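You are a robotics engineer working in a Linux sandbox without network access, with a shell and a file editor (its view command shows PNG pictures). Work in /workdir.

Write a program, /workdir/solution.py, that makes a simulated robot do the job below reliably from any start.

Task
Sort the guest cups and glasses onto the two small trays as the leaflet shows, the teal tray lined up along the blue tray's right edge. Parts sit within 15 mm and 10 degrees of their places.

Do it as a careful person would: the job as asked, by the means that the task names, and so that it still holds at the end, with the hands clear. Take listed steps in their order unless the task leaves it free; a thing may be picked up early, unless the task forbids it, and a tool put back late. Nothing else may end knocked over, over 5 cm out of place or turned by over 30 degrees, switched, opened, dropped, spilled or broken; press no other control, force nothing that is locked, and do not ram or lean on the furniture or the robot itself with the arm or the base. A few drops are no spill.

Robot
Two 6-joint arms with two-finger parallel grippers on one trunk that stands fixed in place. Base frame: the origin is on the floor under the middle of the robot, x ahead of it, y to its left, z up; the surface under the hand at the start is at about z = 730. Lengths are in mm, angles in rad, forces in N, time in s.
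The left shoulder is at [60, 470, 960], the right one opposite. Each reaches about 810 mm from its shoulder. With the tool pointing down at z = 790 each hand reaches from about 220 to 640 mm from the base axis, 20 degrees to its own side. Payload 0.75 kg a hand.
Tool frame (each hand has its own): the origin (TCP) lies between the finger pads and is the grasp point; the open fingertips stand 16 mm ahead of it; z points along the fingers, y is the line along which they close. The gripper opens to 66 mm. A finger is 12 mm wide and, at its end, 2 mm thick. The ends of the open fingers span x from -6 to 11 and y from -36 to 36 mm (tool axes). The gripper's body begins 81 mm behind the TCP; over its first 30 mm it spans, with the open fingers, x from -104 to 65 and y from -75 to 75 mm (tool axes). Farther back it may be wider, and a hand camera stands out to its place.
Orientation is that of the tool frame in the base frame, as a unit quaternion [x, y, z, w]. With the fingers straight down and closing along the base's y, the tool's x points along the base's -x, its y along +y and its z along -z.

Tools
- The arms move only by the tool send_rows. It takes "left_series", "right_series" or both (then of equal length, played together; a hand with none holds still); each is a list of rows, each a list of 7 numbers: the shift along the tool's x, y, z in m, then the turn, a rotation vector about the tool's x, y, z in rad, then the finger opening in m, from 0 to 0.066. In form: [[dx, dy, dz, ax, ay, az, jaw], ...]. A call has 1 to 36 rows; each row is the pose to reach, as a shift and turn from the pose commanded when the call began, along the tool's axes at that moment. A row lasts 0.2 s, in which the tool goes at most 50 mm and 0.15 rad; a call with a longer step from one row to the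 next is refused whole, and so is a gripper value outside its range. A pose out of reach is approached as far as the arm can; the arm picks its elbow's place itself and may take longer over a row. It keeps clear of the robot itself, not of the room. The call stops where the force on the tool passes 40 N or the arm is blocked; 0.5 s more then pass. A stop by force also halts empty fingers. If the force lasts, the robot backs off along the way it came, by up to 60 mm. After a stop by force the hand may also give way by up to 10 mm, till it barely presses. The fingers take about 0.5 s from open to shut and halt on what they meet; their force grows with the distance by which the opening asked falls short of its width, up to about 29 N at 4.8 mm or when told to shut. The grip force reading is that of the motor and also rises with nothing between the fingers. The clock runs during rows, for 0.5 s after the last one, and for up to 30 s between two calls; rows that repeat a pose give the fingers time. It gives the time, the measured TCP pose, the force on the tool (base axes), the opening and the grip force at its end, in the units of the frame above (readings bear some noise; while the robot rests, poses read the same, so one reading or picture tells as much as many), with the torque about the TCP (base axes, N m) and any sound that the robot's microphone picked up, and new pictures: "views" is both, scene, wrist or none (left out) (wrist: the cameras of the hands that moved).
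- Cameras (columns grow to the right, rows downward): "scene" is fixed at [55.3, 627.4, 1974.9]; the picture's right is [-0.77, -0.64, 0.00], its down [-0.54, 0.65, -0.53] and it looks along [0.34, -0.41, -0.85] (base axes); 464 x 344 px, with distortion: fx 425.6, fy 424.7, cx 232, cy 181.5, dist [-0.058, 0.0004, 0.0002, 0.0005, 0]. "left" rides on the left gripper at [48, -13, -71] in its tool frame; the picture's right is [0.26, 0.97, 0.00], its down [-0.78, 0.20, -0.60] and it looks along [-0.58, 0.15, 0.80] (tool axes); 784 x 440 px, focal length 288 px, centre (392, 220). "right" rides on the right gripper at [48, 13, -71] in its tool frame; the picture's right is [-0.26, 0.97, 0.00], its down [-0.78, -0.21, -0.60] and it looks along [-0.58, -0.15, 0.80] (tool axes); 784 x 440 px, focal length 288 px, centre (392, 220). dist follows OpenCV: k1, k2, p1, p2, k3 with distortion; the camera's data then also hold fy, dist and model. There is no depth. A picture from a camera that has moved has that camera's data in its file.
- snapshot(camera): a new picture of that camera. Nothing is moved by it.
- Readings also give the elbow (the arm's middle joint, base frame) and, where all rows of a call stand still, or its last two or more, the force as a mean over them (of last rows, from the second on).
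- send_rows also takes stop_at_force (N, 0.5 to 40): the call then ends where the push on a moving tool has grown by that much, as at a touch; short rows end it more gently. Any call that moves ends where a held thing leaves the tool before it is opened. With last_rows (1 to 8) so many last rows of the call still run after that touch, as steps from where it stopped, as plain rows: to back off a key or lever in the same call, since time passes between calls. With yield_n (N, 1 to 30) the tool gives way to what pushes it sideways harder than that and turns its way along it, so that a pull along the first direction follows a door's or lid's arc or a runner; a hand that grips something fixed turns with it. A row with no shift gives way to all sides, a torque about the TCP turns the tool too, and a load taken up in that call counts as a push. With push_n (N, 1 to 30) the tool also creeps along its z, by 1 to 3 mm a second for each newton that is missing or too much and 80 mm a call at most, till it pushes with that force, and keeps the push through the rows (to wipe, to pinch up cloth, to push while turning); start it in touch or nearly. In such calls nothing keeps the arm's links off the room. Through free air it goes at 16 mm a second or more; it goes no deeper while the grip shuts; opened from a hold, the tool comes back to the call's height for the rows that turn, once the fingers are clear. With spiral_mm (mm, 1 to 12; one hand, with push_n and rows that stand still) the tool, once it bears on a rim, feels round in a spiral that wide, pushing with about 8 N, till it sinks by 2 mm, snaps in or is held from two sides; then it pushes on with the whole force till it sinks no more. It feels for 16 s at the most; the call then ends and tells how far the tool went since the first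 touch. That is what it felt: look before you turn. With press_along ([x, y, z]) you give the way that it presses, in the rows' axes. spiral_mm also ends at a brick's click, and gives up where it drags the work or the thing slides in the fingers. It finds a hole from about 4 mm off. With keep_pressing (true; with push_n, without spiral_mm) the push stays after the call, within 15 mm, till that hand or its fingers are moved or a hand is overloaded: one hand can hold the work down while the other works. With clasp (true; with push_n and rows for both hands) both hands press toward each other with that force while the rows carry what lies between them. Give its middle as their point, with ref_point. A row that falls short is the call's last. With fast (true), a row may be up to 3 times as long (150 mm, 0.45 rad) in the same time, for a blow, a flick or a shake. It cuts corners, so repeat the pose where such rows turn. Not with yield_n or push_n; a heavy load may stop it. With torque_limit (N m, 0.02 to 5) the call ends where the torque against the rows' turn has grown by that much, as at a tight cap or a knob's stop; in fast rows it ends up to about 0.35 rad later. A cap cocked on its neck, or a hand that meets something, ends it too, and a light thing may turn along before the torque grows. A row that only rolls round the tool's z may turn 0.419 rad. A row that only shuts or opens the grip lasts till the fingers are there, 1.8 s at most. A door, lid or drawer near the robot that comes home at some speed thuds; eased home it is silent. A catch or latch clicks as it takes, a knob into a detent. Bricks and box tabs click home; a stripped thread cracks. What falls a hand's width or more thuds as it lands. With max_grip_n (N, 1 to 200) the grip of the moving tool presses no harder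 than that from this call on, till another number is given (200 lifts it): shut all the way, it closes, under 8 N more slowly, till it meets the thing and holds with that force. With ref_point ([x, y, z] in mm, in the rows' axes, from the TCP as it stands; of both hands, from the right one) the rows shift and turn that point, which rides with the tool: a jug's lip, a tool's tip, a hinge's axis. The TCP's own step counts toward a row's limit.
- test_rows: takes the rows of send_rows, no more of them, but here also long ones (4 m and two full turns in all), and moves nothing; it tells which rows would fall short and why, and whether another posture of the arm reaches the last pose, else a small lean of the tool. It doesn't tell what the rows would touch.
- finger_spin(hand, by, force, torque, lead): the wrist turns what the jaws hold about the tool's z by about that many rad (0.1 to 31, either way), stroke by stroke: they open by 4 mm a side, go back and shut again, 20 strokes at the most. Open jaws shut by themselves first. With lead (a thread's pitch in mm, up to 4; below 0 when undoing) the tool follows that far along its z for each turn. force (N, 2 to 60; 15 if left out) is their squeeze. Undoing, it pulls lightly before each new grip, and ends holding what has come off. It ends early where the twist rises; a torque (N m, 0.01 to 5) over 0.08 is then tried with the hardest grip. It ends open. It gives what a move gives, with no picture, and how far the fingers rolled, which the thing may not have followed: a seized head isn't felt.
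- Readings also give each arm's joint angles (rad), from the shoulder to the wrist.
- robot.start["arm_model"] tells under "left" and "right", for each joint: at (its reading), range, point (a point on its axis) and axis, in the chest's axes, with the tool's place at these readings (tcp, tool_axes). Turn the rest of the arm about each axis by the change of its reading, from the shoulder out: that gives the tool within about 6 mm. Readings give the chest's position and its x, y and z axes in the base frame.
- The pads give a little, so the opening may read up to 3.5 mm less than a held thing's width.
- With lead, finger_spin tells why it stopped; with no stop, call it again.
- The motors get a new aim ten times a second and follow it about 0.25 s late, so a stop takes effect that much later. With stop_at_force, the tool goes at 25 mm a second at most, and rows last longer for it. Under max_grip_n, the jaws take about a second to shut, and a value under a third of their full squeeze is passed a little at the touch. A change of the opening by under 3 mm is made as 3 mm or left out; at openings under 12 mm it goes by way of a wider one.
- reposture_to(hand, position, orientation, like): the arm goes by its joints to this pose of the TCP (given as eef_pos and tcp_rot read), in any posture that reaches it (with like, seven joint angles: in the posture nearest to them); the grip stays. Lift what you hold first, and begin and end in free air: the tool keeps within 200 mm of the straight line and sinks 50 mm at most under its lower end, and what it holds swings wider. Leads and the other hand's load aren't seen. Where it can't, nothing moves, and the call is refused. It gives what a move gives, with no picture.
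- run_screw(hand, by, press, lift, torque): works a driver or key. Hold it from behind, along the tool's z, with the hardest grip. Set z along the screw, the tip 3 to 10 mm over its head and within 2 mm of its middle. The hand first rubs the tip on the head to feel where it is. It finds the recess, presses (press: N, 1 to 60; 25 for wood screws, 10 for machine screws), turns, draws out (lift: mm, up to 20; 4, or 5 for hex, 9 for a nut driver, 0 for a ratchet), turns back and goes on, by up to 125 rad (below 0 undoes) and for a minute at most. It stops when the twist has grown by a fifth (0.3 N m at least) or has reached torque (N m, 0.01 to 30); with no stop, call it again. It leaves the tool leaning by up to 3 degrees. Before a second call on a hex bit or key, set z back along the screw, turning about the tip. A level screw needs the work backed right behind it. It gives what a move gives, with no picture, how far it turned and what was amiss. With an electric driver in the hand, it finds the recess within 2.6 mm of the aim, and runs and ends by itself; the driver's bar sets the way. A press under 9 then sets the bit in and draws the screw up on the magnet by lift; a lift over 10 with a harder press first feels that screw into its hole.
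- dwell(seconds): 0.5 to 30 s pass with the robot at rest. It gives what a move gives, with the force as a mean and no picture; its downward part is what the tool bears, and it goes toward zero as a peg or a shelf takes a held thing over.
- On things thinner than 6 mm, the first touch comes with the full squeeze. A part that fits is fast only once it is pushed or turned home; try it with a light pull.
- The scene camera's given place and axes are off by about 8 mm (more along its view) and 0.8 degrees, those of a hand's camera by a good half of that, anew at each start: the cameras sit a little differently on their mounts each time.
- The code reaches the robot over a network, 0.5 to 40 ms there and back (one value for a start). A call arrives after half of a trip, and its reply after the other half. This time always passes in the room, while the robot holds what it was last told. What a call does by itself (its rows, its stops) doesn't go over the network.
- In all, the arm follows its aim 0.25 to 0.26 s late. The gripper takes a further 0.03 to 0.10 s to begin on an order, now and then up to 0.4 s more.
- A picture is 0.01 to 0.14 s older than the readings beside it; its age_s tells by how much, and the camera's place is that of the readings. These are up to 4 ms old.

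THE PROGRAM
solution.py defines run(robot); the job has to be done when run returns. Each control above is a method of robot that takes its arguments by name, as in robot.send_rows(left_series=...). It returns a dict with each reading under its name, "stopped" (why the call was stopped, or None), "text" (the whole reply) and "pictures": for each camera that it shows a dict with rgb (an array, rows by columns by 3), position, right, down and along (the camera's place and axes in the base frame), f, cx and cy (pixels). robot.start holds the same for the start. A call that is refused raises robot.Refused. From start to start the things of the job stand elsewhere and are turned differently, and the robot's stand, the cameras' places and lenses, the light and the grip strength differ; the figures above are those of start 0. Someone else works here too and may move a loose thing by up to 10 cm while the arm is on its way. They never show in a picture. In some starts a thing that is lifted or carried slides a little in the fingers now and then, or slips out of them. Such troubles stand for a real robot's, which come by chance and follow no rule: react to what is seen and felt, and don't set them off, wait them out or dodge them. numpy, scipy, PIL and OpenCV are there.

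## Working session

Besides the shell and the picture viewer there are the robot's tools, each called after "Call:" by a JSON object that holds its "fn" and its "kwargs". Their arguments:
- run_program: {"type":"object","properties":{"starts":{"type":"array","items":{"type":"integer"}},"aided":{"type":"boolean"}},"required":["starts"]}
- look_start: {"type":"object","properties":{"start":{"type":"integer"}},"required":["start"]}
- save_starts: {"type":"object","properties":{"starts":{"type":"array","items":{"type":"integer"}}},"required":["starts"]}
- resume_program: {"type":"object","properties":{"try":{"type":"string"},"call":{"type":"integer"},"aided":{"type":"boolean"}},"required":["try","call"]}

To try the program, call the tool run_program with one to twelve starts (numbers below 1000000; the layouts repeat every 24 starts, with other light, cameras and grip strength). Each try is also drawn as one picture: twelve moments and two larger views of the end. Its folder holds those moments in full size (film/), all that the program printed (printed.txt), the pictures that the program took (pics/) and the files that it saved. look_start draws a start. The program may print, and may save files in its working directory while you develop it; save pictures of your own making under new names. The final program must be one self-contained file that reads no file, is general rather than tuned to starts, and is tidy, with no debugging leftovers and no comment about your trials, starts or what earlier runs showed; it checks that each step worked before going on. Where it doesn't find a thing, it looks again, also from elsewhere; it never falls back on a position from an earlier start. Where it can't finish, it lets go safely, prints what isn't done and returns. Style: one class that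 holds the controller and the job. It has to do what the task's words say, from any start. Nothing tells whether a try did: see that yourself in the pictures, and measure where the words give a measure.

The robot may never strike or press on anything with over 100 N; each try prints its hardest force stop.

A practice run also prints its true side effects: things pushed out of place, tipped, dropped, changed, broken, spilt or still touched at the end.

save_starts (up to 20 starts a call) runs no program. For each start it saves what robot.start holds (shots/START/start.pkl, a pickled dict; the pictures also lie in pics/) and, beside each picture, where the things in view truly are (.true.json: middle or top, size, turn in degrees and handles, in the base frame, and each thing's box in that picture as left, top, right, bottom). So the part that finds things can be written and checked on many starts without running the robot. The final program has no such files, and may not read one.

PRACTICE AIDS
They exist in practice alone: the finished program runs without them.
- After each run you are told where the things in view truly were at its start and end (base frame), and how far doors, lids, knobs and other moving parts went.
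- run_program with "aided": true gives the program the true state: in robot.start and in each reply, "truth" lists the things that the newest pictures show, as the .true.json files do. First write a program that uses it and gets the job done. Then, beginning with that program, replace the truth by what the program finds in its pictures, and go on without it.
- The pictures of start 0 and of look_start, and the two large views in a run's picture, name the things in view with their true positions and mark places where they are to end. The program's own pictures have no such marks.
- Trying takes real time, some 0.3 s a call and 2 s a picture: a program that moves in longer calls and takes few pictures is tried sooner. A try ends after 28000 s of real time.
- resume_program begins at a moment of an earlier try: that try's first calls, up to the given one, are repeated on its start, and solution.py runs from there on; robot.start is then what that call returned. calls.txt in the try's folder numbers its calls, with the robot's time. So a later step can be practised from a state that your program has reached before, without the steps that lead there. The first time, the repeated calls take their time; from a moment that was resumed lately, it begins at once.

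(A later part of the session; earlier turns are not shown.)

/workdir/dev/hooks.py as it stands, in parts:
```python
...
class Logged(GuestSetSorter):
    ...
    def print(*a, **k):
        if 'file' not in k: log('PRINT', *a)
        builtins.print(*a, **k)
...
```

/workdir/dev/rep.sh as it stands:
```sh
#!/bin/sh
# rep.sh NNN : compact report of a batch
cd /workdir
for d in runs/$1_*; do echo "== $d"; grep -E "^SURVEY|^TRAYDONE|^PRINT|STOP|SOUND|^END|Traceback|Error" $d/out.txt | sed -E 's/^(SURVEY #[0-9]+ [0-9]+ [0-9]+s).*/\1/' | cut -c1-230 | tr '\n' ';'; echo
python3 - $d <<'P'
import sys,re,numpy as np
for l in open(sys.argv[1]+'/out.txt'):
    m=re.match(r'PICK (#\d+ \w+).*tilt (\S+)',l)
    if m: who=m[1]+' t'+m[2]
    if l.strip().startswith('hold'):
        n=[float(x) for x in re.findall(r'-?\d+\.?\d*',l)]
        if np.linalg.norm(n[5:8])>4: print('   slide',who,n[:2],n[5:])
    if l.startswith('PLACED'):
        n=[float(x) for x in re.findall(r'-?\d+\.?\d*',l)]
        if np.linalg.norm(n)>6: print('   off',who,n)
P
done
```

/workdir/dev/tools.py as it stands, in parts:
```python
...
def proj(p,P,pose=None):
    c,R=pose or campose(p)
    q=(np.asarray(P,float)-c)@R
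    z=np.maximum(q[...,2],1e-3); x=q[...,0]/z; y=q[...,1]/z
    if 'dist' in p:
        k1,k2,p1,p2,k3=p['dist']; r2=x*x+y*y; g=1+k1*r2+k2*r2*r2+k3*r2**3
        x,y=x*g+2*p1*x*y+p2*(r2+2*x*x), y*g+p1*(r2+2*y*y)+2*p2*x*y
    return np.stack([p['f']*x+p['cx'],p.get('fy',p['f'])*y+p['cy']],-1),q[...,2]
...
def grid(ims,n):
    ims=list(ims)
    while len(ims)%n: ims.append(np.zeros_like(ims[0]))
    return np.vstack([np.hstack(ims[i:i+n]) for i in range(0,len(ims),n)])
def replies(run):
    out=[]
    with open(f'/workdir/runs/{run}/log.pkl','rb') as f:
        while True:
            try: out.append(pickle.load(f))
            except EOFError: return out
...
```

Call:
{"fn": "run_program", "kwargs": {"starts": [26,60,44,71,52,66,39,30]}}

```text
start 26: the program ran to its end; ended at 649 s after 246 calls; force stops 0; side effects: none; picture: runs/011_start26/film.png
truly, at the start (base frame, mm): small tray middle [519.0, 134.0, 739.0], turned -83.0 degrees; small tray middle [447.0, -166.0, 739.0], turned -89.0 degrees; guest cup middle [511.0, 325.0, 766.0], turned -50.0 degrees; guest cup middle [300.0, 300.0, 766.0], turned 102.0 degrees; guest cup middle [595.0, -343.0, 766.0], turned 31.0 degrees; guest cup middle [782.0, 349.0, 766.0], turned -114.0 degrees; guest cup middle [730.0, 255.0, 766.0], turned 18.0 degrees; guest cup middle [321.0, -385.0, 766.0], turned 125.0 degrees; tall guest glass middle [607.0, 449.0, 780.0], turned 101.0 degrees; tall guest glass middle [508.0, -350.0, 780.0], turned 134.0 degrees; tall guest glass middle [596.0, -438.0, 780.0], turned -164.0 degrees; dimpled guest glass middle [428.0, -350.0, 758.0], turned 170.0 degrees; dimpled guest glass middle [518.0, 421.0, 758.0], turned 26.0 degrees; dimpled guest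 glass middle [756.0, -383.0, 758.0], turned 80.0 degrees; dimpled guest glass middle [719.0, -305.0, 758.0], turned -178.0 degrees; dimpled guest glass middle [597.0, 327.0, 758.0], turned 63.0 degrees
truly, at the end (base frame, mm): small tray middle [519.0, 134.0, 739.0], turned -83.0 degrees; small tray middle [547.0, -106.0, 739.0], turned -84.0 degrees; guest cup middle [593.0, 217.0, 770.0], turned -70.0 degrees; guest cup middle [601.0, 143.0, 770.0], turned 161.0 degrees; guest cup middle [511.0, 206.0, 770.0], turned 111.0 degrees; guest cup middle [522.0, 134.0, 770.0], turned 176.0 degrees; guest cup middle [433.0, 200.0, 770.0], turned -42.0 degrees; guest cup middle [443.0, 125.0, 770.0], turned -135.0 degrees; tall guest glass middle [607.0, 68.0, 784.0], turned 31.0 degrees; tall guest glass middle [525.0, 62.0, 784.0], turned 115.0 degrees; tall guest glass middle [451.0, 52.0, 784.0], turned -114.0 degrees; dimpled guest glass middle [514.0, -184.0, 762.0], turned 179.0 degrees; dimpled guest glass middle [500.0, -36.0, 762.0], turned -58.0 degrees; dimpled guest glass middle [632.0, -98.0, 762.0], turned 90.0 degrees; dimpled guest glass middle [549.0, -106.0, 762.0], turned -178.0 degrees; dimpled guest glass middle [465.0, -115.0, 762.0], turned -17.0 degrees

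start 60: the program ran to its end; ended at 648 s after 246 calls; force stops 0; side effects: none; picture: runs/011_start60/film.png
truly, at the start (base frame, mm): small tray middle [492.0, 129.0, 739.0], turned -97.0 degrees; small tray middle [621.0, -161.0, 739.0], turned -91.0 degrees; guest cup middle [581.0, 315.0, 766.0], turned -84.0 degrees; guest cup middle [289.0, 377.0, 766.0], turned 86.0 degrees; guest cup middle [633.0, -354.0, 766.0], turned 24.0 degrees; guest cup middle [709.0, 409.0, 766.0], turned -88.0 degrees; guest cup middle [715.0, 324.0, 766.0], turned 73.0 degrees; guest cup middle [307.0, -422.0, 766.0], turned 174.0 degrees; tall guest glass middle [592.0, 449.0, 780.0], turned 96.0 degrees; tall guest glass middle [507.0, -338.0, 780.0], turned 126.0 degrees; tall guest glass middle [588.0, -450.0, 780.0], turned -174.0 degrees; dimpled guest glass middle [289.0, -247.0, 758.0], turned 147.0 degrees; dimpled guest glass middle [513.0, 447.0, 758.0], turned 38.0 degrees; dimpled guest glass middle [716.0, -442.0, 758.0], turned 117.0 degrees; dimpled guest glass middle [735.0, -344.0, 758.0], turned -151.0 degrees; dimpled guest glass middle [690.0, 219.0, 758.0], turned 26.0 degrees
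truly, at the end (base frame, mm): small tray middle [492.0, 128.0, 739.0], turned -97.0 degrees; small tray middle [464.0, -112.0, 739.0], turned -97.0 degrees; guest cup middle [584.0, 191.0, 770.0], turned -115.0 degrees; guest cup middle [573.0, 117.0, 770.0], turned 126.0 degrees; guest cup middle [501.0, 202.0, 770.0], turned 84.0 degrees; guest cup middle [493.0, 128.0, 770.0], turned -108.0 degrees; guest cup middle [424.0, 213.0, 770.0], turned 13.0 degrees; guest cup middle [412.0, 136.0, 770.0], turned -76.0 degrees; tall guest glass middle [565.0, 44.0, 784.0], turned 56.0 degrees; tall guest glass middle [405.0, 65.0, 784.0], turned 166.0 degrees; tall guest glass middle [487.0, 54.0, 784.0], turned -88.0 degrees; dimpled guest glass middle [413.0, -179.0, 762.0], turned 146.0 degrees; dimpled guest glass middle [432.0, -33.0, 762.0], turned 2.0 degrees; dimpled guest glass middle [547.0, -122.0, 762.0], turned 164.0 degrees; dimpled guest glass middle [465.0, -110.0, 762.0], turned -163.0 degrees; dimpled guest glass middle [382.0, -101.0, 762.0], turned 25.0 degrees

start 44: the program ran to its end; ended at 723 s after 276 calls; force stops 0; side effects: none; picture: runs/011_start44/film.png
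truly, at the start (base frame, mm): small tray middle [503.0, 138.0, 739.0], turned -87.0 degrees; small tray middle [448.0, -167.0, 739.0], turned -94.0 degrees; guest cup middle [513.0, 355.0, 766.0], turned -62.0 degrees; guest cup middle [326.0, 413.0, 766.0], turned 105.0 degrees; guest cup middle [609.0, -350.0, 766.0], turned 37.0 degrees; guest cup middle [766.0, 380.0, 766.0], turned -78.0 degrees; guest cup middle [728.0, 285.0, 766.0], turned 83.0 degrees; guest cup middle [404.0, -451.0, 766.0], turned 144.0 degrees; tall guest glass middle [601.0, 443.0, 780.0], turned 122.0 degrees; tall guest glass middle [508.0, -352.0, 780.0], turned 131.0 degrees; tall guest glass middle [597.0, -435.0, 780.0], turned -165.0 degrees; dimpled guest glass middle [425.0, -349.0, 758.0], turned 169.0 degrees; dimpled guest glass middle [511.0, 455.0, 758.0], turned 41.0 degrees; dimpled guest glass middle [754.0, -403.0, 758.0], turned 83.0 degrees; dimpled guest glass middle [651.0, -247.0, 758.0], turned -171.0 degrees; dimpled guest glass middle [599.0, 337.0, 758.0], turned 16.0 degrees
truly, at the end (base frame, mm): small tray middle [503.0, 138.0, 739.0], turned -87.0 degrees; small tray middle [516.0, -103.0, 739.0], turned -87.0 degrees; guest cup middle [580.0, 215.0, 770.0], turned -92.0 degrees; guest cup middle [585.0, 142.0, 770.0], turned 55.0 degrees; guest cup middle [496.0, 211.0, 770.0], turned 117.0 degrees; guest cup middle [506.0, 138.0, 770.0], turned -149.0 degrees; guest cup middle [420.0, 205.0, 770.0], turned 104.0 degrees; guest cup middle [424.0, 133.0, 770.0], turned -106.0 degrees; tall guest glass middle [589.0, 69.0, 784.0], turned 83.0 degrees; tall guest glass middle [507.0, 63.0, 784.0], turned -149.0 degrees; tall guest glass middle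 [429.0, 60.0, 784.0], turned -115.0 degrees; dimpled guest glass middle [480.0, -179.0, 762.0], turned -152.0 degrees; dimpled guest glass middle [471.0, -31.0, 762.0], turned -6.0 degrees; dimpled guest glass middle [599.0, -98.0, 762.0], turned 112.0 degrees; dimpled guest glass middle [513.0, -102.0, 762.0], turned -130.0 degrees; dimpled guest glass middle [434.0, -107.0, 762.0], turned -55.0 degrees
Looking again: the blue dimpled is not where it was

start 71: the program ran to its end; ended at 692 s after 258 calls; force stops 0; side effects: none; picture: runs/011_start71/film.png
truly, at the start (base frame, mm): small tray middle [497.0, 141.0, 739.0], turned -90.0 degrees; small tray middle [606.0, -154.0, 739.0], turned -95.0 degrees; guest cup middle [494.0, 323.0, 766.0], turned -46.0 degrees; guest cup middle [390.0, 388.0, 766.0], turned 88.0 degrees; guest cup middle [562.0, -345.0, 766.0], turned 46.0 degrees; guest cup middle [678.0, 420.0, 766.0], turned -90.0 degrees; guest cup middle [692.0, 267.0, 766.0], turned 27.0 degrees; guest cup middle [310.0, -393.0, 766.0], turned 131.0 degrees; tall guest glass middle [605.0, 442.0, 780.0], turned 93.0 degrees; tall guest glass middle [391.0, -268.0, 780.0], turned 136.0 degrees; tall guest glass middle [593.0, -435.0, 780.0], turned -160.0 degrees; dimpled guest glass middle [439.0, -347.0, 758.0], turned 175.0 degrees; dimpled guest glass middle [527.0, 415.0, 758.0], turned 44.0 degrees; dimpled guest glass middle [783.0, -440.0, 758.0], turned 96.0 degrees; dimpled guest glass middle [737.0, -328.0, 758.0], turned -176.0 degrees; dimpled guest glass middle [595.0, 320.0, 758.0], turned 50.0 degrees
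truly, at the end (base frame, mm): small tray middle [497.0, 141.0, 739.0], turned -90.0 degrees; small tray middle [498.0, -103.0, 739.0], turned -91.0 degrees; guest cup middle [578.0, 216.0, 770.0], turned -76.0 degrees; guest cup middle [577.0, 140.0, 770.0], turned 38.0 degrees; guest cup middle [497.0, 215.0, 770.0], turned 106.0 degrees; guest cup middle [497.0, 139.0, 770.0], turned -130.0 degrees; guest cup middle [419.0, 213.0, 770.0], turned 47.0 degrees; guest cup middle [417.0, 142.0, 770.0], turned -129.0 degrees; tall guest glass middle [579.0, 65.0, 784.0], turned 53.0 degrees; tall guest glass middle [417.0, 68.0, 784.0], turned 126.0 degrees; tall guest glass middle [499.0, 66.0, 784.0], turned -80.0 degrees; dimpled guest glass middle [454.0, -178.0, 762.0], turned -155.0 degrees; dimpled guest glass middle [458.0, -29.0, 762.0], turned -6.0 degrees; dimpled guest glass middle [579.0, -104.0, 762.0], turned 96.0 degrees; dimpled guest glass middle [498.0, -102.0, 762.0], turned -176.0 degrees; dimpled guest glass middle [415.0, -99.0, 762.0], turned 10.0 degrees
Looking again: the pink dimpled is not where it was

start 52: the program ran to its end; ended at 685 s after 259 calls; force stops 0; side effects: none; picture: runs/011_start52/film.png
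truly, at the start (base frame, mm): small tray middle [511.0, 190.0, 739.0], turned -94.0 degrees; small tray middle [471.0, -117.0, 739.0], turned -94.0 degrees; guest cup middle [511.0, 375.0, 766.0], turned -50.0 degrees; guest cup middle [353.0, 450.0, 766.0], turned 100.0 degrees; guest cup middle [663.0, -294.0, 766.0], turned 69.0 degrees; guest cup middle [737.0, 481.0, 766.0], turned -114.0 degrees; guest cup middle [705.0, 267.0, 766.0], turned 79.0 degrees; guest cup middle [396.0, -309.0, 766.0], turned 117.0 degrees; tall guest glass middle [597.0, 471.0, 780.0], turned 98.0 degrees; tall guest glass middle [508.0, -302.0, 780.0], turned 131.0 degrees; tall guest glass middle [600.0, -390.0, 780.0], turned -164.0 degrees; dimpled guest glass middle [304.0, -310.0, 758.0], turned -169.0 degrees; dimpled guest glass middle [518.0, 471.0, 758.0], turned 33.0 degrees; dimpled guest glass middle [770.0, -313.0, 758.0], turned 72.0 degrees; dimpled guest glass middle [709.0, -167.0, 758.0], turned 141.0 degrees; dimpled guest glass middle [595.0, 370.0, 758.0], turned 50.0 degrees
truly, at the end (base frame, mm): small tray middle [511.0, 190.0, 739.0], turned -94.0 degrees; small tray middle [496.0, -52.0, 739.0], turned -95.0 degrees; guest cup middle [597.0, 258.0, 770.0], turned -91.0 degrees; guest cup middle [593.0, 184.0, 770.0], turned 70.0 degrees; guest cup middle [519.0, 264.0, 770.0], turned 117.0 degrees; guest cup middle [512.0, 189.0, 770.0], turned -134.0 degrees; guest cup middle [439.0, 269.0, 770.0], turned 30.0 degrees; guest cup middle [431.0, 194.0, 770.0], turned 166.0 degrees; tall guest glass middle [588.0, 105.0, 784.0], turned 68.0 degrees; tall guest glass middle [505.0, 115.0, 784.0], turned 111.0 degrees; tall guest glass middle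 [428.0, 121.0, 784.0], turned -85.0 degrees; dimpled guest glass middle [446.0, -124.0, 762.0], turned -159.0 degrees; dimpled guest glass middle [460.0, 24.0, 762.0], turned -27.0 degrees; dimpled guest glass middle [580.0, -60.0, 762.0], turned 82.0 degrees; dimpled guest glass middle [494.0, -51.0, 762.0], turned 131.0 degrees; dimpled guest glass middle [414.0, -47.0, 762.0], turned 0.0 degrees
Looking again: the pink dimpled is not where it was

start 66: the program ran to its end; ended at 694 s after 266 calls; force stops 0; side effects: none; picture: runs/011_start66/film.png
truly, at the start (base frame, mm): small tray middle [557.0, 189.0, 739.0], turned -86.0 degrees; small tray middle [568.0, -106.0, 739.0], turned -83.0 degrees; guest cup middle [511.0, 375.0, 766.0], turned -50.0 degrees; guest cup middle [357.0, 441.0, 766.0], turned 137.0 degrees; guest cup middle [607.0, -299.0, 766.0], turned 31.0 degrees; guest cup middle [803.0, 429.0, 766.0], turned -117.0 degrees; guest cup middle [703.0, 411.0, 766.0], turned 74.0 degrees; guest cup middle [400.0, -384.0, 766.0], turned 120.0 degrees; tall guest glass middle [607.0, 457.0, 780.0], turned 78.0 degrees; tall guest glass middle [510.0, -294.0, 780.0], turned 130.0 degrees; tall guest glass middle [593.0, -390.0, 780.0], turned -160.0 degrees; dimpled guest glass middle [315.0, -290.0, 758.0], turned -152.0 degrees; dimpled guest glass middle [528.0, 503.0, 758.0], turned 29.0 degrees; dimpled guest glass middle [728.0, -391.0, 758.0], turned 81.0 degrees; dimpled guest glass middle [701.0, -303.0, 758.0], turned 179.0 degrees; dimpled guest glass middle [595.0, 370.0, 758.0], turned 50.0 degrees
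truly, at the end (base frame, mm): small tray middle [557.0, 189.0, 739.0], turned -86.0 degrees; small tray middle [577.0, -53.0, 739.0], turned -87.0 degrees; guest cup middle [636.0, 269.0, 770.0], turned -81.0 degrees; guest cup middle [637.0, 194.0, 770.0], turned 77.0 degrees; guest cup middle [554.0, 262.0, 770.0], turned 92.0 degrees; guest cup middle [556.0, 187.0, 770.0], turned -87.0 degrees; guest cup middle [472.0, 256.0, 770.0], turned 45.0 degrees; guest cup middle [479.0, 182.0, 770.0], turned 179.0 degrees; tall guest glass middle [644.0, 117.0, 784.0], turned 77.0 degrees; tall guest glass middle [485.0, 108.0, 784.0], turned 110.0 degrees; tall guest glass middle [565.0, 114.0, 784.0], turned -80.0 degrees; dimpled guest glass middle [540.0, -128.0, 762.0], turned -122.0 degrees; dimpled guest glass middle [532.0, 18.0, 762.0], turned -21.0 degrees; dimpled guest glass middle [662.0, -48.0, 762.0], turned 81.0 degrees; dimpled guest glass middle [577.0, -53.0, 762.0], turned -153.0 degrees; dimpled guest glass middle [494.0, -58.0, 762.0], turned 9.0 degrees

start 39: the program ran to its end; ended at 742 s after 269 calls; force stops 0; side effects: none; picture: runs/011_start39/film.png
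truly, at the start (base frame, mm): small tray middle [512.0, 121.0, 739.0], turned -91.0 degrees; small tray middle [515.0, -159.0, 739.0], turned -99.0 degrees; guest cup middle [478.0, 324.0, 766.0], turned -39.0 degrees; guest cup middle [427.0, 420.0, 766.0], turned 93.0 degrees; guest cup middle [597.0, -353.0, 766.0], turned 41.0 degrees; guest cup middle [547.0, 502.0, 766.0], turned -108.0 degrees; guest cup middle [692.0, 290.0, 766.0], turned 74.0 degrees; guest cup middle [415.0, -415.0, 766.0], turned 132.0 degrees; tall guest glass middle [602.0, 422.0, 780.0], turned 89.0 degrees; tall guest glass middle [507.0, -352.0, 780.0], turned 131.0 degrees; tall guest glass middle [603.0, -436.0, 780.0], turned -171.0 degrees; dimpled guest glass middle [311.0, -350.0, 758.0], turned 174.0 degrees; dimpled guest glass middle [510.0, 412.0, 758.0], turned 37.0 degrees; dimpled guest glass middle [800.0, -389.0, 758.0], turned 79.0 degrees; dimpled guest glass middle [762.0, -252.0, 758.0], turned -164.0 degrees; dimpled guest glass middle [595.0, 320.0, 758.0], turned 50.0 degrees
truly, at the end (base frame, mm): small tray middle [512.0, 121.0, 739.0], turned -91.0 degrees; small tray middle [510.0, -122.0, 739.0], turned -92.0 degrees; guest cup middle [594.0, 193.0, 770.0], turned -69.0 degrees; guest cup middle [593.0, 119.0, 770.0], turned 53.0 degrees; guest cup middle [515.0, 193.0, 770.0], turned 111.0 degrees; guest cup middle [512.0, 117.0, 770.0], turned -138.0 degrees; guest cup middle [433.0, 194.0, 770.0], turned 25.0 degrees; guest cup middle [433.0, 122.0, 770.0], turned -113.0 degrees; tall guest glass middle [591.0, 44.0, 784.0], turned 29.0 degrees; tall guest glass middle [430.0, 50.0, 784.0], turned 172.0 degrees; tall guest glass middle [512.0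, 46.0, 784.0], turned -151.0 degrees; dimpled guest glass middle [466.0, -194.0, 762.0], turned 173.0 degrees; dimpled guest glass middle [472.0, -48.0, 762.0], turned -43.0 degrees; dimpled guest glass middle [593.0, -124.0, 762.0], turned 150.0 degrees; dimpled guest glass middle [779.0, -156.0, 759.0], turned 114.0 degrees; dimpled guest glass middle [427.0, -120.0, 762.0], turned -30.0 degrees
Looking again: the arm stopped short: stopped in row 9 (right hand): the held thing left the tool; the commanded pose is now the measured one

start 30: the program ran to its end; ended at 652 s after 251 calls; force stops 0; side effects: none; picture: runs/011_start30/film.png
truly, at the start (base frame, mm): small tray middle [515.0, 125.0, 739.0], turned -96.0 degrees; small tray middle [511.0, -163.0, 739.0], turned -92.0 degrees; guest cup middle [511.0, 325.0, 766.0], turned -50.0 degrees; guest cup middle [415.0, 442.0, 766.0], turned 120.0 degrees; guest cup middle [657.0, -337.0, 766.0], turned 8.0 degrees; guest cup middle [787.0, 314.0, 766.0], turned -55.0 degrees; guest cup middle [687.0, 347.0, 766.0], turned 42.0 degrees; guest cup middle [416.0, -403.0, 766.0], turned 130.0 degrees; tall guest glass middle [595.0, 418.0, 780.0], turned 69.0 degrees; tall guest glass middle [507.0, -352.0, 780.0], turned 131.0 degrees; tall guest glass middle [589.0, -446.0, 780.0], turned -155.0 degrees; dimpled guest glass middle [312.0, -239.0, 758.0], turned 175.0 degrees; dimpled guest glass middle [511.0, 457.0, 758.0], turned 22.0 degrees; dimpled guest glass middle [744.0, -450.0, 758.0], turned 72.0 degrees; dimpled guest glass middle [764.0, -333.0, 758.0], turned -177.0 degrees; dimpled guest glass middle [596.0, 312.0, 758.0], turned 52.0 degrees
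truly, at the end (base frame, mm): small tray middle [515.0, 125.0, 739.0], turned -96.0 degrees; small tray middle [494.0, -117.0, 739.0], turned -97.0 degrees; guest cup middle [605.0, 191.0, 770.0], turned -80.0 degrees; guest cup middle [597.0, 116.0, 770.0], turned 70.0 degrees; guest cup middle [523.0, 199.0, 770.0], turned 65.0 degrees; guest cup middle [516.0, 122.0, 770.0], turned -26.0 degrees; guest cup middle [445.0, 207.0, 770.0], turned 22.0 degrees; guest cup middle [436.0, 133.0, 770.0], turned -121.0 degrees; tall guest glass middle [590.0, 44.0, 784.0], turned -1.0 degrees; tall guest glass middle [510.0, 51.0, 784.0], turned -149.0 degrees; tall guest glass middle [429.0, 59.0, 784.0], turned -95.0 degrees; dimpled guest glass middle [442.0, -188.0, 762.0], turned 175.0 degrees; dimpled guest glass middle [463.0, -39.0, 762.0], turned -38.0 degrees; dimpled guest glass middle [580.0, -127.0, 762.0], turned 125.0 degrees; dimpled guest glass middle [494.0, -116.0, 762.0], turned 161.0 degrees; dimpled guest glass middle [413.0, -109.0, 762.0], turned 12.0 degrees
```

```bash
cd /workdir; dev/rep.sh 011; grep -n -B14 -A12 "STOP" runs/011_start39/out.txt | cut -c1-330
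```

```text
== runs/011_start26
SURVEY #11 16 9s;TRAYDONE misfit 2.3 hold [-121.8    1.    25.2] goal [-0.9 -0.7] 0.4;SURVEY #244 16 8s;END real 459 s, t 649, n 246 tray [ 0.8 -0.3] -0.4 errs [4.7 3.7 3.5 3.4];
   slide #137 greeD t12 [0.71, 0.7] [2.3, -0.1, 8.4, 0.5, -0.2, -0.1]
== runs/011_start30
SURVEY #11 16 9s;TRAYDONE misfit 5.8 hold [-122.2   -0.4   24.7] goal [-2.6  0.8] 1.1;SURVEY #249 16 8s;END real 456 s, t 652, n 251 tray [ 2.6 -2.1] -1.1 errs [8.  4.6 4.4 4.1];
   slide #25 pinkD t39 [0.7, 0.75] [3.0, 2.4, 3.9, 0.9, 0.1, -0.7]
   off #25 pinkD t39 [5.9, -4.9]
== runs/011_start39
SURVEY #11 16 9s;TRAYDONE misfit 4.8 hold [-122.4   -0.5   25.4] goal [-2.   0.7] 1.0;  #92 STOP the arm stopped short: stopped in row 9 (right hand): the held thing left the tool; the commanded pose is now the measured one | stopped in row 9 (right hand): the held thing left the tool; the commanded pose is now the;PRINT Looking again: the arm stopped short: stopped in row 9 (right hand): the held thing left the tool; the commanded pose is now the measured one;SURVEY #112 15 25s;SURVEY #267 15 26s;END real 563 s, t 742, n 269 tray [ 1.9 -2.2] -1.2 errs [999.    3.5   3.4   3.3];
== runs/011_start44
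SURVEY #11 16 9s;TRAYDONE misfit 1.5 hold [-121.1   -0.1   22.6] goal [ 0.5 -0.8] 0.2;PRINT Looking again: the blue dimpled is not where it was;SURVEY #140 16 8s;SURVEY #274 16 10s;END real 515 s, t 723, n 276 tray [0.1 0. ] -0.2 errs [4.2 3.7 3.3 2.9];
== runs/011_start52
SURVEY #11 16 9s;TRAYDONE misfit 4.8 hold [-122.6    0.3   23.9] goal [-1.9  0.6] 1.0;PRINT Looking again: the pink dimpled is not where it was;SURVEY #39 16 9s;SURVEY #257 16 9s;END real 488 s, t 685, n 259 tray [ 1.7 -0.8] -0.9 errs [172.3   5.5   2.9   2.7];
== runs/011_start60
SURVEY #11 16 10s;TRAYDONE misfit 1.9 hold [-121.     0.9   26.3] goal [-0.6 -0.3] 0.4;SURVEY #244 16 8s;END real 460 s, t 648, n 246 tray [ 0.9 -0.8] -0.5 errs [4.1 4.  3.4 3.4];
== runs/011_start66
SURVEY #11 16 9s;TRAYDONE misfit 5.4 hold [-123.4   -0.5   26.3] goal [-3.6  0.3] 0.7;SURVEY #264 16 8s;END real 484 s, t 694, n 266 tray [ 3.  -0.6] -0.8 errs [5.  3.8 3.2 3.2];
== runs/011_start71
SURVEY #11 16 9s;TRAYDONE misfit 5.5 hold [-121.7    1.6   23.7] goal [-1.5  2.5] 0.9;PRINT Looking again: the pink dimpled is not where it was;SURVEY #64 16 9s;SURVEY #256 16 8s;END real 489 s, t 692, n 258 tray [ 1.8 -3.3] -0.8 errs [4.5 3.5 3.2 2.6];
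137-     see [ 0.6 -0.5  0. ] [ 0. -0.  0.] *pinkC 0.75/1.00 d0.5
138-PLACED pinkC [2.4 0.9]
139-PICK #84 oranD [ 768.6 -254. ] right az 20 tilt 50
140-  #85 t227 r [ 691 -282  875] err [ 0.5 -2.3  4.8] [-0.2 -0.4 -0.1] F [-10  -3   1] w 66.1
141-     see [ 0.5  0.4 -0.3] [0.1 0.  0. ] *oranD 0.85/1.00 d0.5
142-  #86 t230 r [ 763 -256  819] err [ 0.9 -2.2  0.6] [-0.4 -0.2 -0.4] F [-10  -3   1] w 66.1
143-     see [ 0.9  0.4 -0.9] [-0. -0.  0.] *oranD 0.65/1.00 d0.4
144-  #87 t232 r [ 762 -256  819] err [-0.3  0.8 -3.4] [ 0.3 -0.   0.3] F [5 2 0] w 66.1
145-  #88 t234 r [ 762 -256  784] err [ 1.2 -0.8 -0.8] [ 0.   0.1 -0.2] F [ 3  0 -2] w 66.1
146-  #89 grip 0 -> 50.8 15.6 [ 763.5 -255.3  783.5]
147-PUT #89 [ 514.9 -122.9] az -10
148-  #90 t238 r [ 763 -255  809] err [-1.4 -0.6 -5.2] [-0.3  0.2 -0.1] F [ 3  0 -3] w 50.8
149-     hold 0.72/0.07 rim [-4.6 -0.5  3.3] d [ 0.2 -0.5  1.3] dturn [-0.4  0.9  0.4]
150-     see [ 0.3  0.7 -0.3] [-0.  -0.   0.1] 
151:  #92 STOP the arm stopped short: stopped in row 9 (right hand): the held thing left the tool; the commanded pose is now the measured one | stopped in row 9 (right hand): the held thing left the tool; the commanded pose is now the measured one
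152-PRINT Looking again: the arm stopped short: stopped in row 9 (right hand): the held thing left the tool; the commanded pose is now the measured one
153-  #93 grip 66.0 -> 65.8 0.1 [ 704.1 -223.5  873.9]
154-  #94 t248 r [ 290 -370 1000] err [0.5 2.7 2.9] [ 0.4 -0.6  0.5] F [6 2 2] w 65.8
155-SURVEY #112 15 25s [[519.4, 118.8, -1.1], [516.9, -123.1, -2.1], [792.2, 78.5, 0.5]]
156-    pinkD(316,-350)0.85 greeD(520,410)0.78 blueD(605,318)0.74 greeD(515,-440)0.72 cleaT(609,-438)0.72 blacC(603,-355)0.68 pinkC(442,120)0.68 cleaT(514,-353)0.67 blueC(557,501)0.66 yellC(702,287)0.64 greyC(603,191)0.64 blueD(807,-392)0.63 greeC(602,117)0.61 cleaT(599,42)0.56 pinkD(560,-51)0.55
157-  #113 t320 l [ 290  370 1000] err [ 0.5 -1.8  1.6] [-0.1 -0.4 -0.1] F [ 3 -2  2] w 66.1
158-PICK #113 blueD [ 807.3 -392.7] right az 10 tilt 54
159-  #114 t324 r [ 723 -408  875] err [-0.6  1.1  6.5] [ 0.  -0.2 -0.3] F [-11   0   1] w 65.8
160-     see [ 0.3 -0.2 -0.3] [-0.  0. -0.] *blueD 0.80/1.00 d0.3
161-  #115 t328 r [ 801 -394  819] err [-0.1 -2.  -4. ] [-0.4  0.2  0. ] F [ 1  0 -1] w 65.8
162-     see [-0.1 -0.3 -0.8] [ 0.1 -0.2 -0. ] *blueD 0.65/1.00 d0.3
163-  #116 t329 r [ 801 -394  819] err [ 0.   1.3 -2.6] [ 0.1 -0.2 -0. ] F [ 8  1 -2] w 65.8
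```

View /workdir/runs/011_start39/film.png

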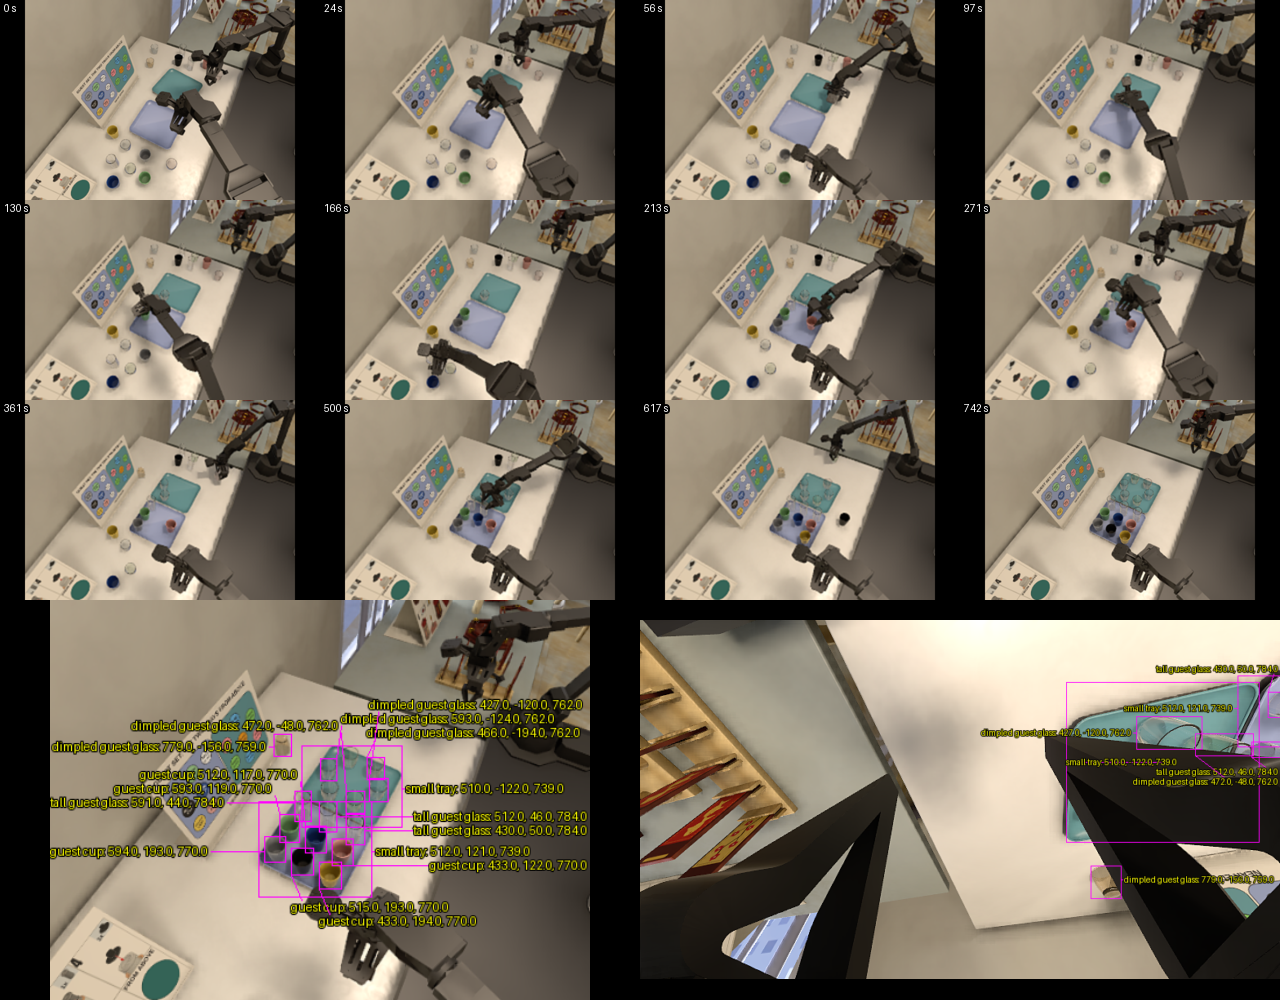

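```bash
cd /workdir && python3 -c "
import sys; sys.path.insert(0,'dev')
from tools import *
L=replies('011_start39')
print(L[91]['text'][:1200]); print(np.round(L[91]['args']['right_series'],3).tolist())
ims=[]
for i in (90,91,98,99,100,102,107,108,109):
    if 'right' not in (L[i].get('pictures') or {}): continue
    p=L[i]['pictures']['right']; uv,z=proj(p,[779,-156,759]); u,v=np.clip(uv,[90,90],[693,349]).astype(int)
    im=cv2.resize(np.ascontiguousarray(p['rgb'][v-90:v+90,u-90:u+90,::-1]),None,fx=2,fy=2,interpolation=cv2.INTER_CUBIC); cv2.putText(im,str(i),(5,20),0,.7,(0,0,255),2); ims.append(im)
cv2.imwrite('v/a.png',grid(ims,4))
"; grep -E -A1 "^SURVEY" runs/011_start52/out.txt | cut -c1-420; grep -E "^PICK|^PUT" runs/011_start52/out.txt | tr '\n' ';' | cut -c1-1500; grep -B8 "PRINT" runs/011_start52/out.txt runs/011_start44/out.txt runs/011_start71/out.txt -h | cut -c1-150
```

```text
t: 240.8
left_eef_pos: [280.8, 372.0, 1000.7]
left_tcp_rot: [-0.034, 0.999, -0.003, -0.024]
left_force: [0.7, -1.0, 0.3]
left_ft_torque: [0.0, -0.03, 0.0]
left_gripper_width: 61.2
left_grasp_force: 0.1
left_joint angles: [0.396, -0.339, 0.0, 2.121, 0.026, 1.401, 0.457]
left_elbow: [20.1, 487.1, 1262.8]
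right_eef_pos: [703.2, -223.7, 882.9]
right_tcp_rot: [-0.088, 0.904, 0.059, 0.414]
right_force: [-2.4, -1.0, -0.6]
right_ft_torque: [-0.04, -0.04, 0.05]
right_gripper_width: 11.5
right_grasp_force: 0.0
right_joint angles: [0.401, 0.815, 0.0, 1.129, -0.36, 0.361, 0.49]
right_elbow: [299.0, -368.9, 1121.9]
right joints allow a turn about the tool's z of: [2.618, -3.491]
chest position: [-0.0, -0.1, 960.0]
chest axes: [[1.0, 0.0, 0.0], [0.0, 1.0, 0.0], [0.0, 0.0, 1.0]]
stopped in row 9 (right hand): the held thing left the tool; the commanded pose is now the measured one
[[-0.014, 0.002, -0.014, 0.002, 0.001, 0.0, 0.0], [-0.028, 0.001, -0.025, 0.003, -0.003, 0.001, 0.0], [-0.048, 0.002, -0.037, 0.003, -0.018, -0.0, 0.0], [-0.06, 0.003, -0.048, 0.003, -0.018, -0.0, 0.0], [-0.072, 0.003, -0.059, 0.002, -0.018, -0.0, 0.0], [-0.055, 0.02, -0.065, 0.026, -0.009, 0.021, 0.0], [-0.046, 0.034, -0.075, 0.052, -0.01, 0.044, 0.0], [-0.036, 0.048, -0.084, 0.078, -0.01, 0.067, 0.0], [-0.026, 0.061, -0.094, 0.105, -0.011, 0.09, 0.0], [-0.016, 0.074, -0.103, 0.137, -0.006, 0.113, 0.0], [-0.007, 0.087, -0.113, 0.164, -0.007, 0.136, 0.0], [0.003, 0.101, -0.122, 0.191, -0.009, 0.158, 0.0], [0.012, 0.115, -0.132, 0.218, -0.01, 0.181, 0.0], [0.021, 0.128, -0.142, 0.245, -0.012, 0.204, 0.0], [0.03, 0.142, -0.151, 0.272, -0.013, 0.226, 0.0], [0.039, 0.156, -0.161, 0.299, -0.014, 0.248, 0.0], [0.048, 0.169, -0.171, 0.326, -0.015, 0.271, 0.0], [0.057, 0.183, -0.181, 0.353, -0.015, 0.295, 0.0], [0.07, 0.196, -0.187, 0.384, -0.009, 0.312, 0.0], [0.08, 0.212, -0.193, 0.411, -0.011, 0.334, 0.0], [0.08, 0.212, -0.193, 0.411, -0.011, 0.334, 0.0], [0.08, 0.212, -0.193, 0.411, -0.011, 0.334, 0.0], [0.076, 0.21, -0.196, 0.408, -0.014, 0.336, 0.0]]
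SURVEY #11 16 9s [[513.7, 188.0, -4.1], [472.4, -118.3, -4.0], [825.0, 94.9, -7.2]]
    pinkD(316,324)0.82 greeD(520,470)0.80 blueD(598,369)0.79 cleaT(510,-304)0.75 pinkD(305,-311)0.75 cleaT(600,471)0.75 cleaT(602,-393)0.64 greeC(354,449)0.64 greyC(513,373)0.63 blueC(740,480)0.62 yellC(708,265)0.62 pinkC(398,-310)0.62 blacC(665,-296)0.62 greeD(519,-410)0.61 blueD(772,-316)0.51 oranD(712,-168)0.44
--
SURVEY #39 16 9s [[514.1, 188.2, -4.1], [498.6, -52.6, -5.0], [825.0, 94.9, -7.2]]
    pinkD(306,-310)0.83 blueD(598,369)0.80 cleaT(510,-303)0.76 cleaT(600,471)0.76 cleaT(603,-392)0.76 greeD(520,471)0.75 greeD(521,-409)0.74 pinkD(239,310)0.69 pinkC(399,-309)0.68 greyC(513,373)0.67 blueC(740,481)0.62 greeC(354,449)0.61 blueD(774,-315)0.60 yellC(708,265)0.56 oranD(713,-167)0.54 blacC(666,-295)0.52
--
SURVEY #257 16 9s [[516.4, 189.0, -4.0], [501.2, -52.3, -5.0], [825.0, 94.9, -7.2]]
    pinkD(452,-124)0.75 blueD(419,-47)0.72 cleaT(594,105)0.71 pinkD(242,312)0.71 blacC(523,263)0.69 cleaT(510,114)0.67 oranD(500,-51)0.66 greeC(598,184)0.64 greeD(465,23)0.63 greyC(603,258)0.63 cleaT(433,121)0.60 blueD(585,-60)0.60 greeD(538,-131)0.59 blueC(517,188)0.57 yellC(444,268)0.56 pinkC(437,194)0.43
PICK #25 pinkD [316.5 324.9] left az 30 tilt 31;PICK #40 pinkC [ 399.1 -310. ] right az 30 tilt 0;PUT #44 [295.   0.] az 60;PICK #52 pinkC [295.7  -1.6] left az -60 tilt 0;PUT #57 [433.7 193.7] az -40;PICK #64 yellC [708.8 265.8] left az -20 tilt 31;PUT #69 [439.7 267.8] az -70;PICK #76 greeC [354.9 449.3] left az 0 tilt 12;PUT #81 [593.8 183.5] az -30;PICK #88 greyC [514. 374.] left az -10 tilt 12;PUT #92 [599.2 256.7] az -50;PICK #99 blueC [741.  481.3] left az 0 tilt 31;PUT #106 [513.6 188.8] az -20;PICK #114 blacC [ 666.8 -295.9] right az 20 tilt 22;PUT #120 [295.   0.] az 60;PICK #127 blueD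 [ 774.6 -315.8] right az 10 tilt 45;PUT #132 [581.2 -59.4] az 20;PICK #140 greeD [ 521. -409.] right az 10 tilt 12;PUT #144 [ 533.8 -130.2] az 40;PICK #152 oranD [ 713.4 -167.9] right az 20 tilt 45;PUT #156 [498.2 -52.9] az 10;PICK #164 cleaT [600.4 471.9] left az 0 tilt 22;PUT #168 [588.4 108.5] az -30;PICK #176 pinkD [ 306.3 -310.9] right az 30 tilt 0;PUT #180 [ 449.9 -122.6] az 40;PICK #188 blacC [293.8   0.6] left az -60 tilt 0;PUT #192 [519.  262.1] az -50;PICK #199 blueD [598.  370.4] left az -10 tilt 22;PUT #203 [415.7 -46.3] az -60;PICK #210 greeD [520.9 471.3] left az 0 tilt 12;PUT #215 [463.4  24.7] az -60;PICK #223 cleaT [ 510.6 -303.9] right az 70 tilt 50;PUT #228 [508.9 114.9] az 50;PICK #236 cleaT [ 604.1 -391.9] right az -20 tilt 39;PUT #240 [428.5 120.2] az 60;
     see [-0.4  0.3 -0.4] [-0.  -0.1  0. ] *blueTy 0.77/1.79 d0.6 *tealTy 0.72/1.96 d2.1
TRAYDONE misfit 4.8 hold [-122.6    0.3   23.9] goal [-1.9  0.6] 1.0
  #25 t72 r [ 290 -370 1000] err [-0.4  2.  -0.6] [-0.1  0.1  0.6] F [3 2 1] w 65.6
PICK #25 pinkD [316.5 324.9] left az 30 tilt 31
  #26 t76 l [267 296 875] err [ 0.8 -1.3 -0.1] [-0.3 -0.2 -0.2] F [ 3 -2  0] w 66.0
     see [ 0.4 -0.3 -0.2] [-0.3  0.   0.2] *pinkD 1.00/1.00 d1.0
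  #27 t79 l [315 323 818] err [-2.2 -0.9 -1.4] [ 0.1  0.2 -0.3] F [ 0 -2 -2] w 66.0
     see [-0.3 -0.1 -1. ] [-0.1  0.1  0. ] *pinkD 0.00/1.00 d0.7
PRINT Looking again: the pink dimpled is not where it was
--
  #126 t330 l [547 101 875] err [-1.4  0.2  1.7] [-0.1 -0.3  0.1] F [ 2 -2  0] w 60.5
     see [ 0.2  0.3 -1.3] [0.  0.1 0. ] *cleaT 0.85/1.00 d1.8
PLACED cleaT [2.  1.7]
PICK #126 blueD [606.4 333.3] left az 20 tilt 39
  #127 t334 l [541 310 875] err [ 3.3  1.5 -0.5] [-0.3  0.   0. ] F [ 5 -2 -1] w 65.6
     see [-0.1 -0.2 -0.6] [ 0.1  0.1 -0.1] *blueD 0.95/1.00 d0.8
  #128 t337 l [602 332 819] err [0.  0.4 1.1] [-0.  -0.3  0.5] F [1 0 0] w 65.6
     see [0. 0. 0.] [0. 0. 0.] *blueD 0.00/1.00 d0.5
PRINT Looking again: the blue dimpled is not where it was
--
     see [ 0.7  0.6 -0.5] [-0.1 -0.2  0. ] *greeD 0.85/1.00 d0.3
PLACED greeD [0.4 1.2]
  #50 t139 r [ 290 -370 1000] err [-0.5  1.6  0.3] [ 0.2 -0.3  0.3] F [4 3 1] w 66.0
PICK #50 pinkD [366.2 310.3] left az 30 tilt 39
  #51 t142 l [306 276 875] err [0.7 2.9 1.3] [0.  0.2 0. ] F [-1  4  2] w 66.0
     see [-0.3 -0.4 -0.2] [0.  0.1 0.1] *pinkD 0.97/1.00 d0.3
  #52 t145 l [363 308 819] err [-1.2 -2.8 -2.4] [ 0.   0.1 -0.3] F [ 2 -3 -3] w 66.0
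     see [-0.7  0.1 -1.5] [-0.1  0.2  0. ] *pinkD 0.02/1.00 d0.5
PRINT Looking again: the pink dimpled is not where it was
```

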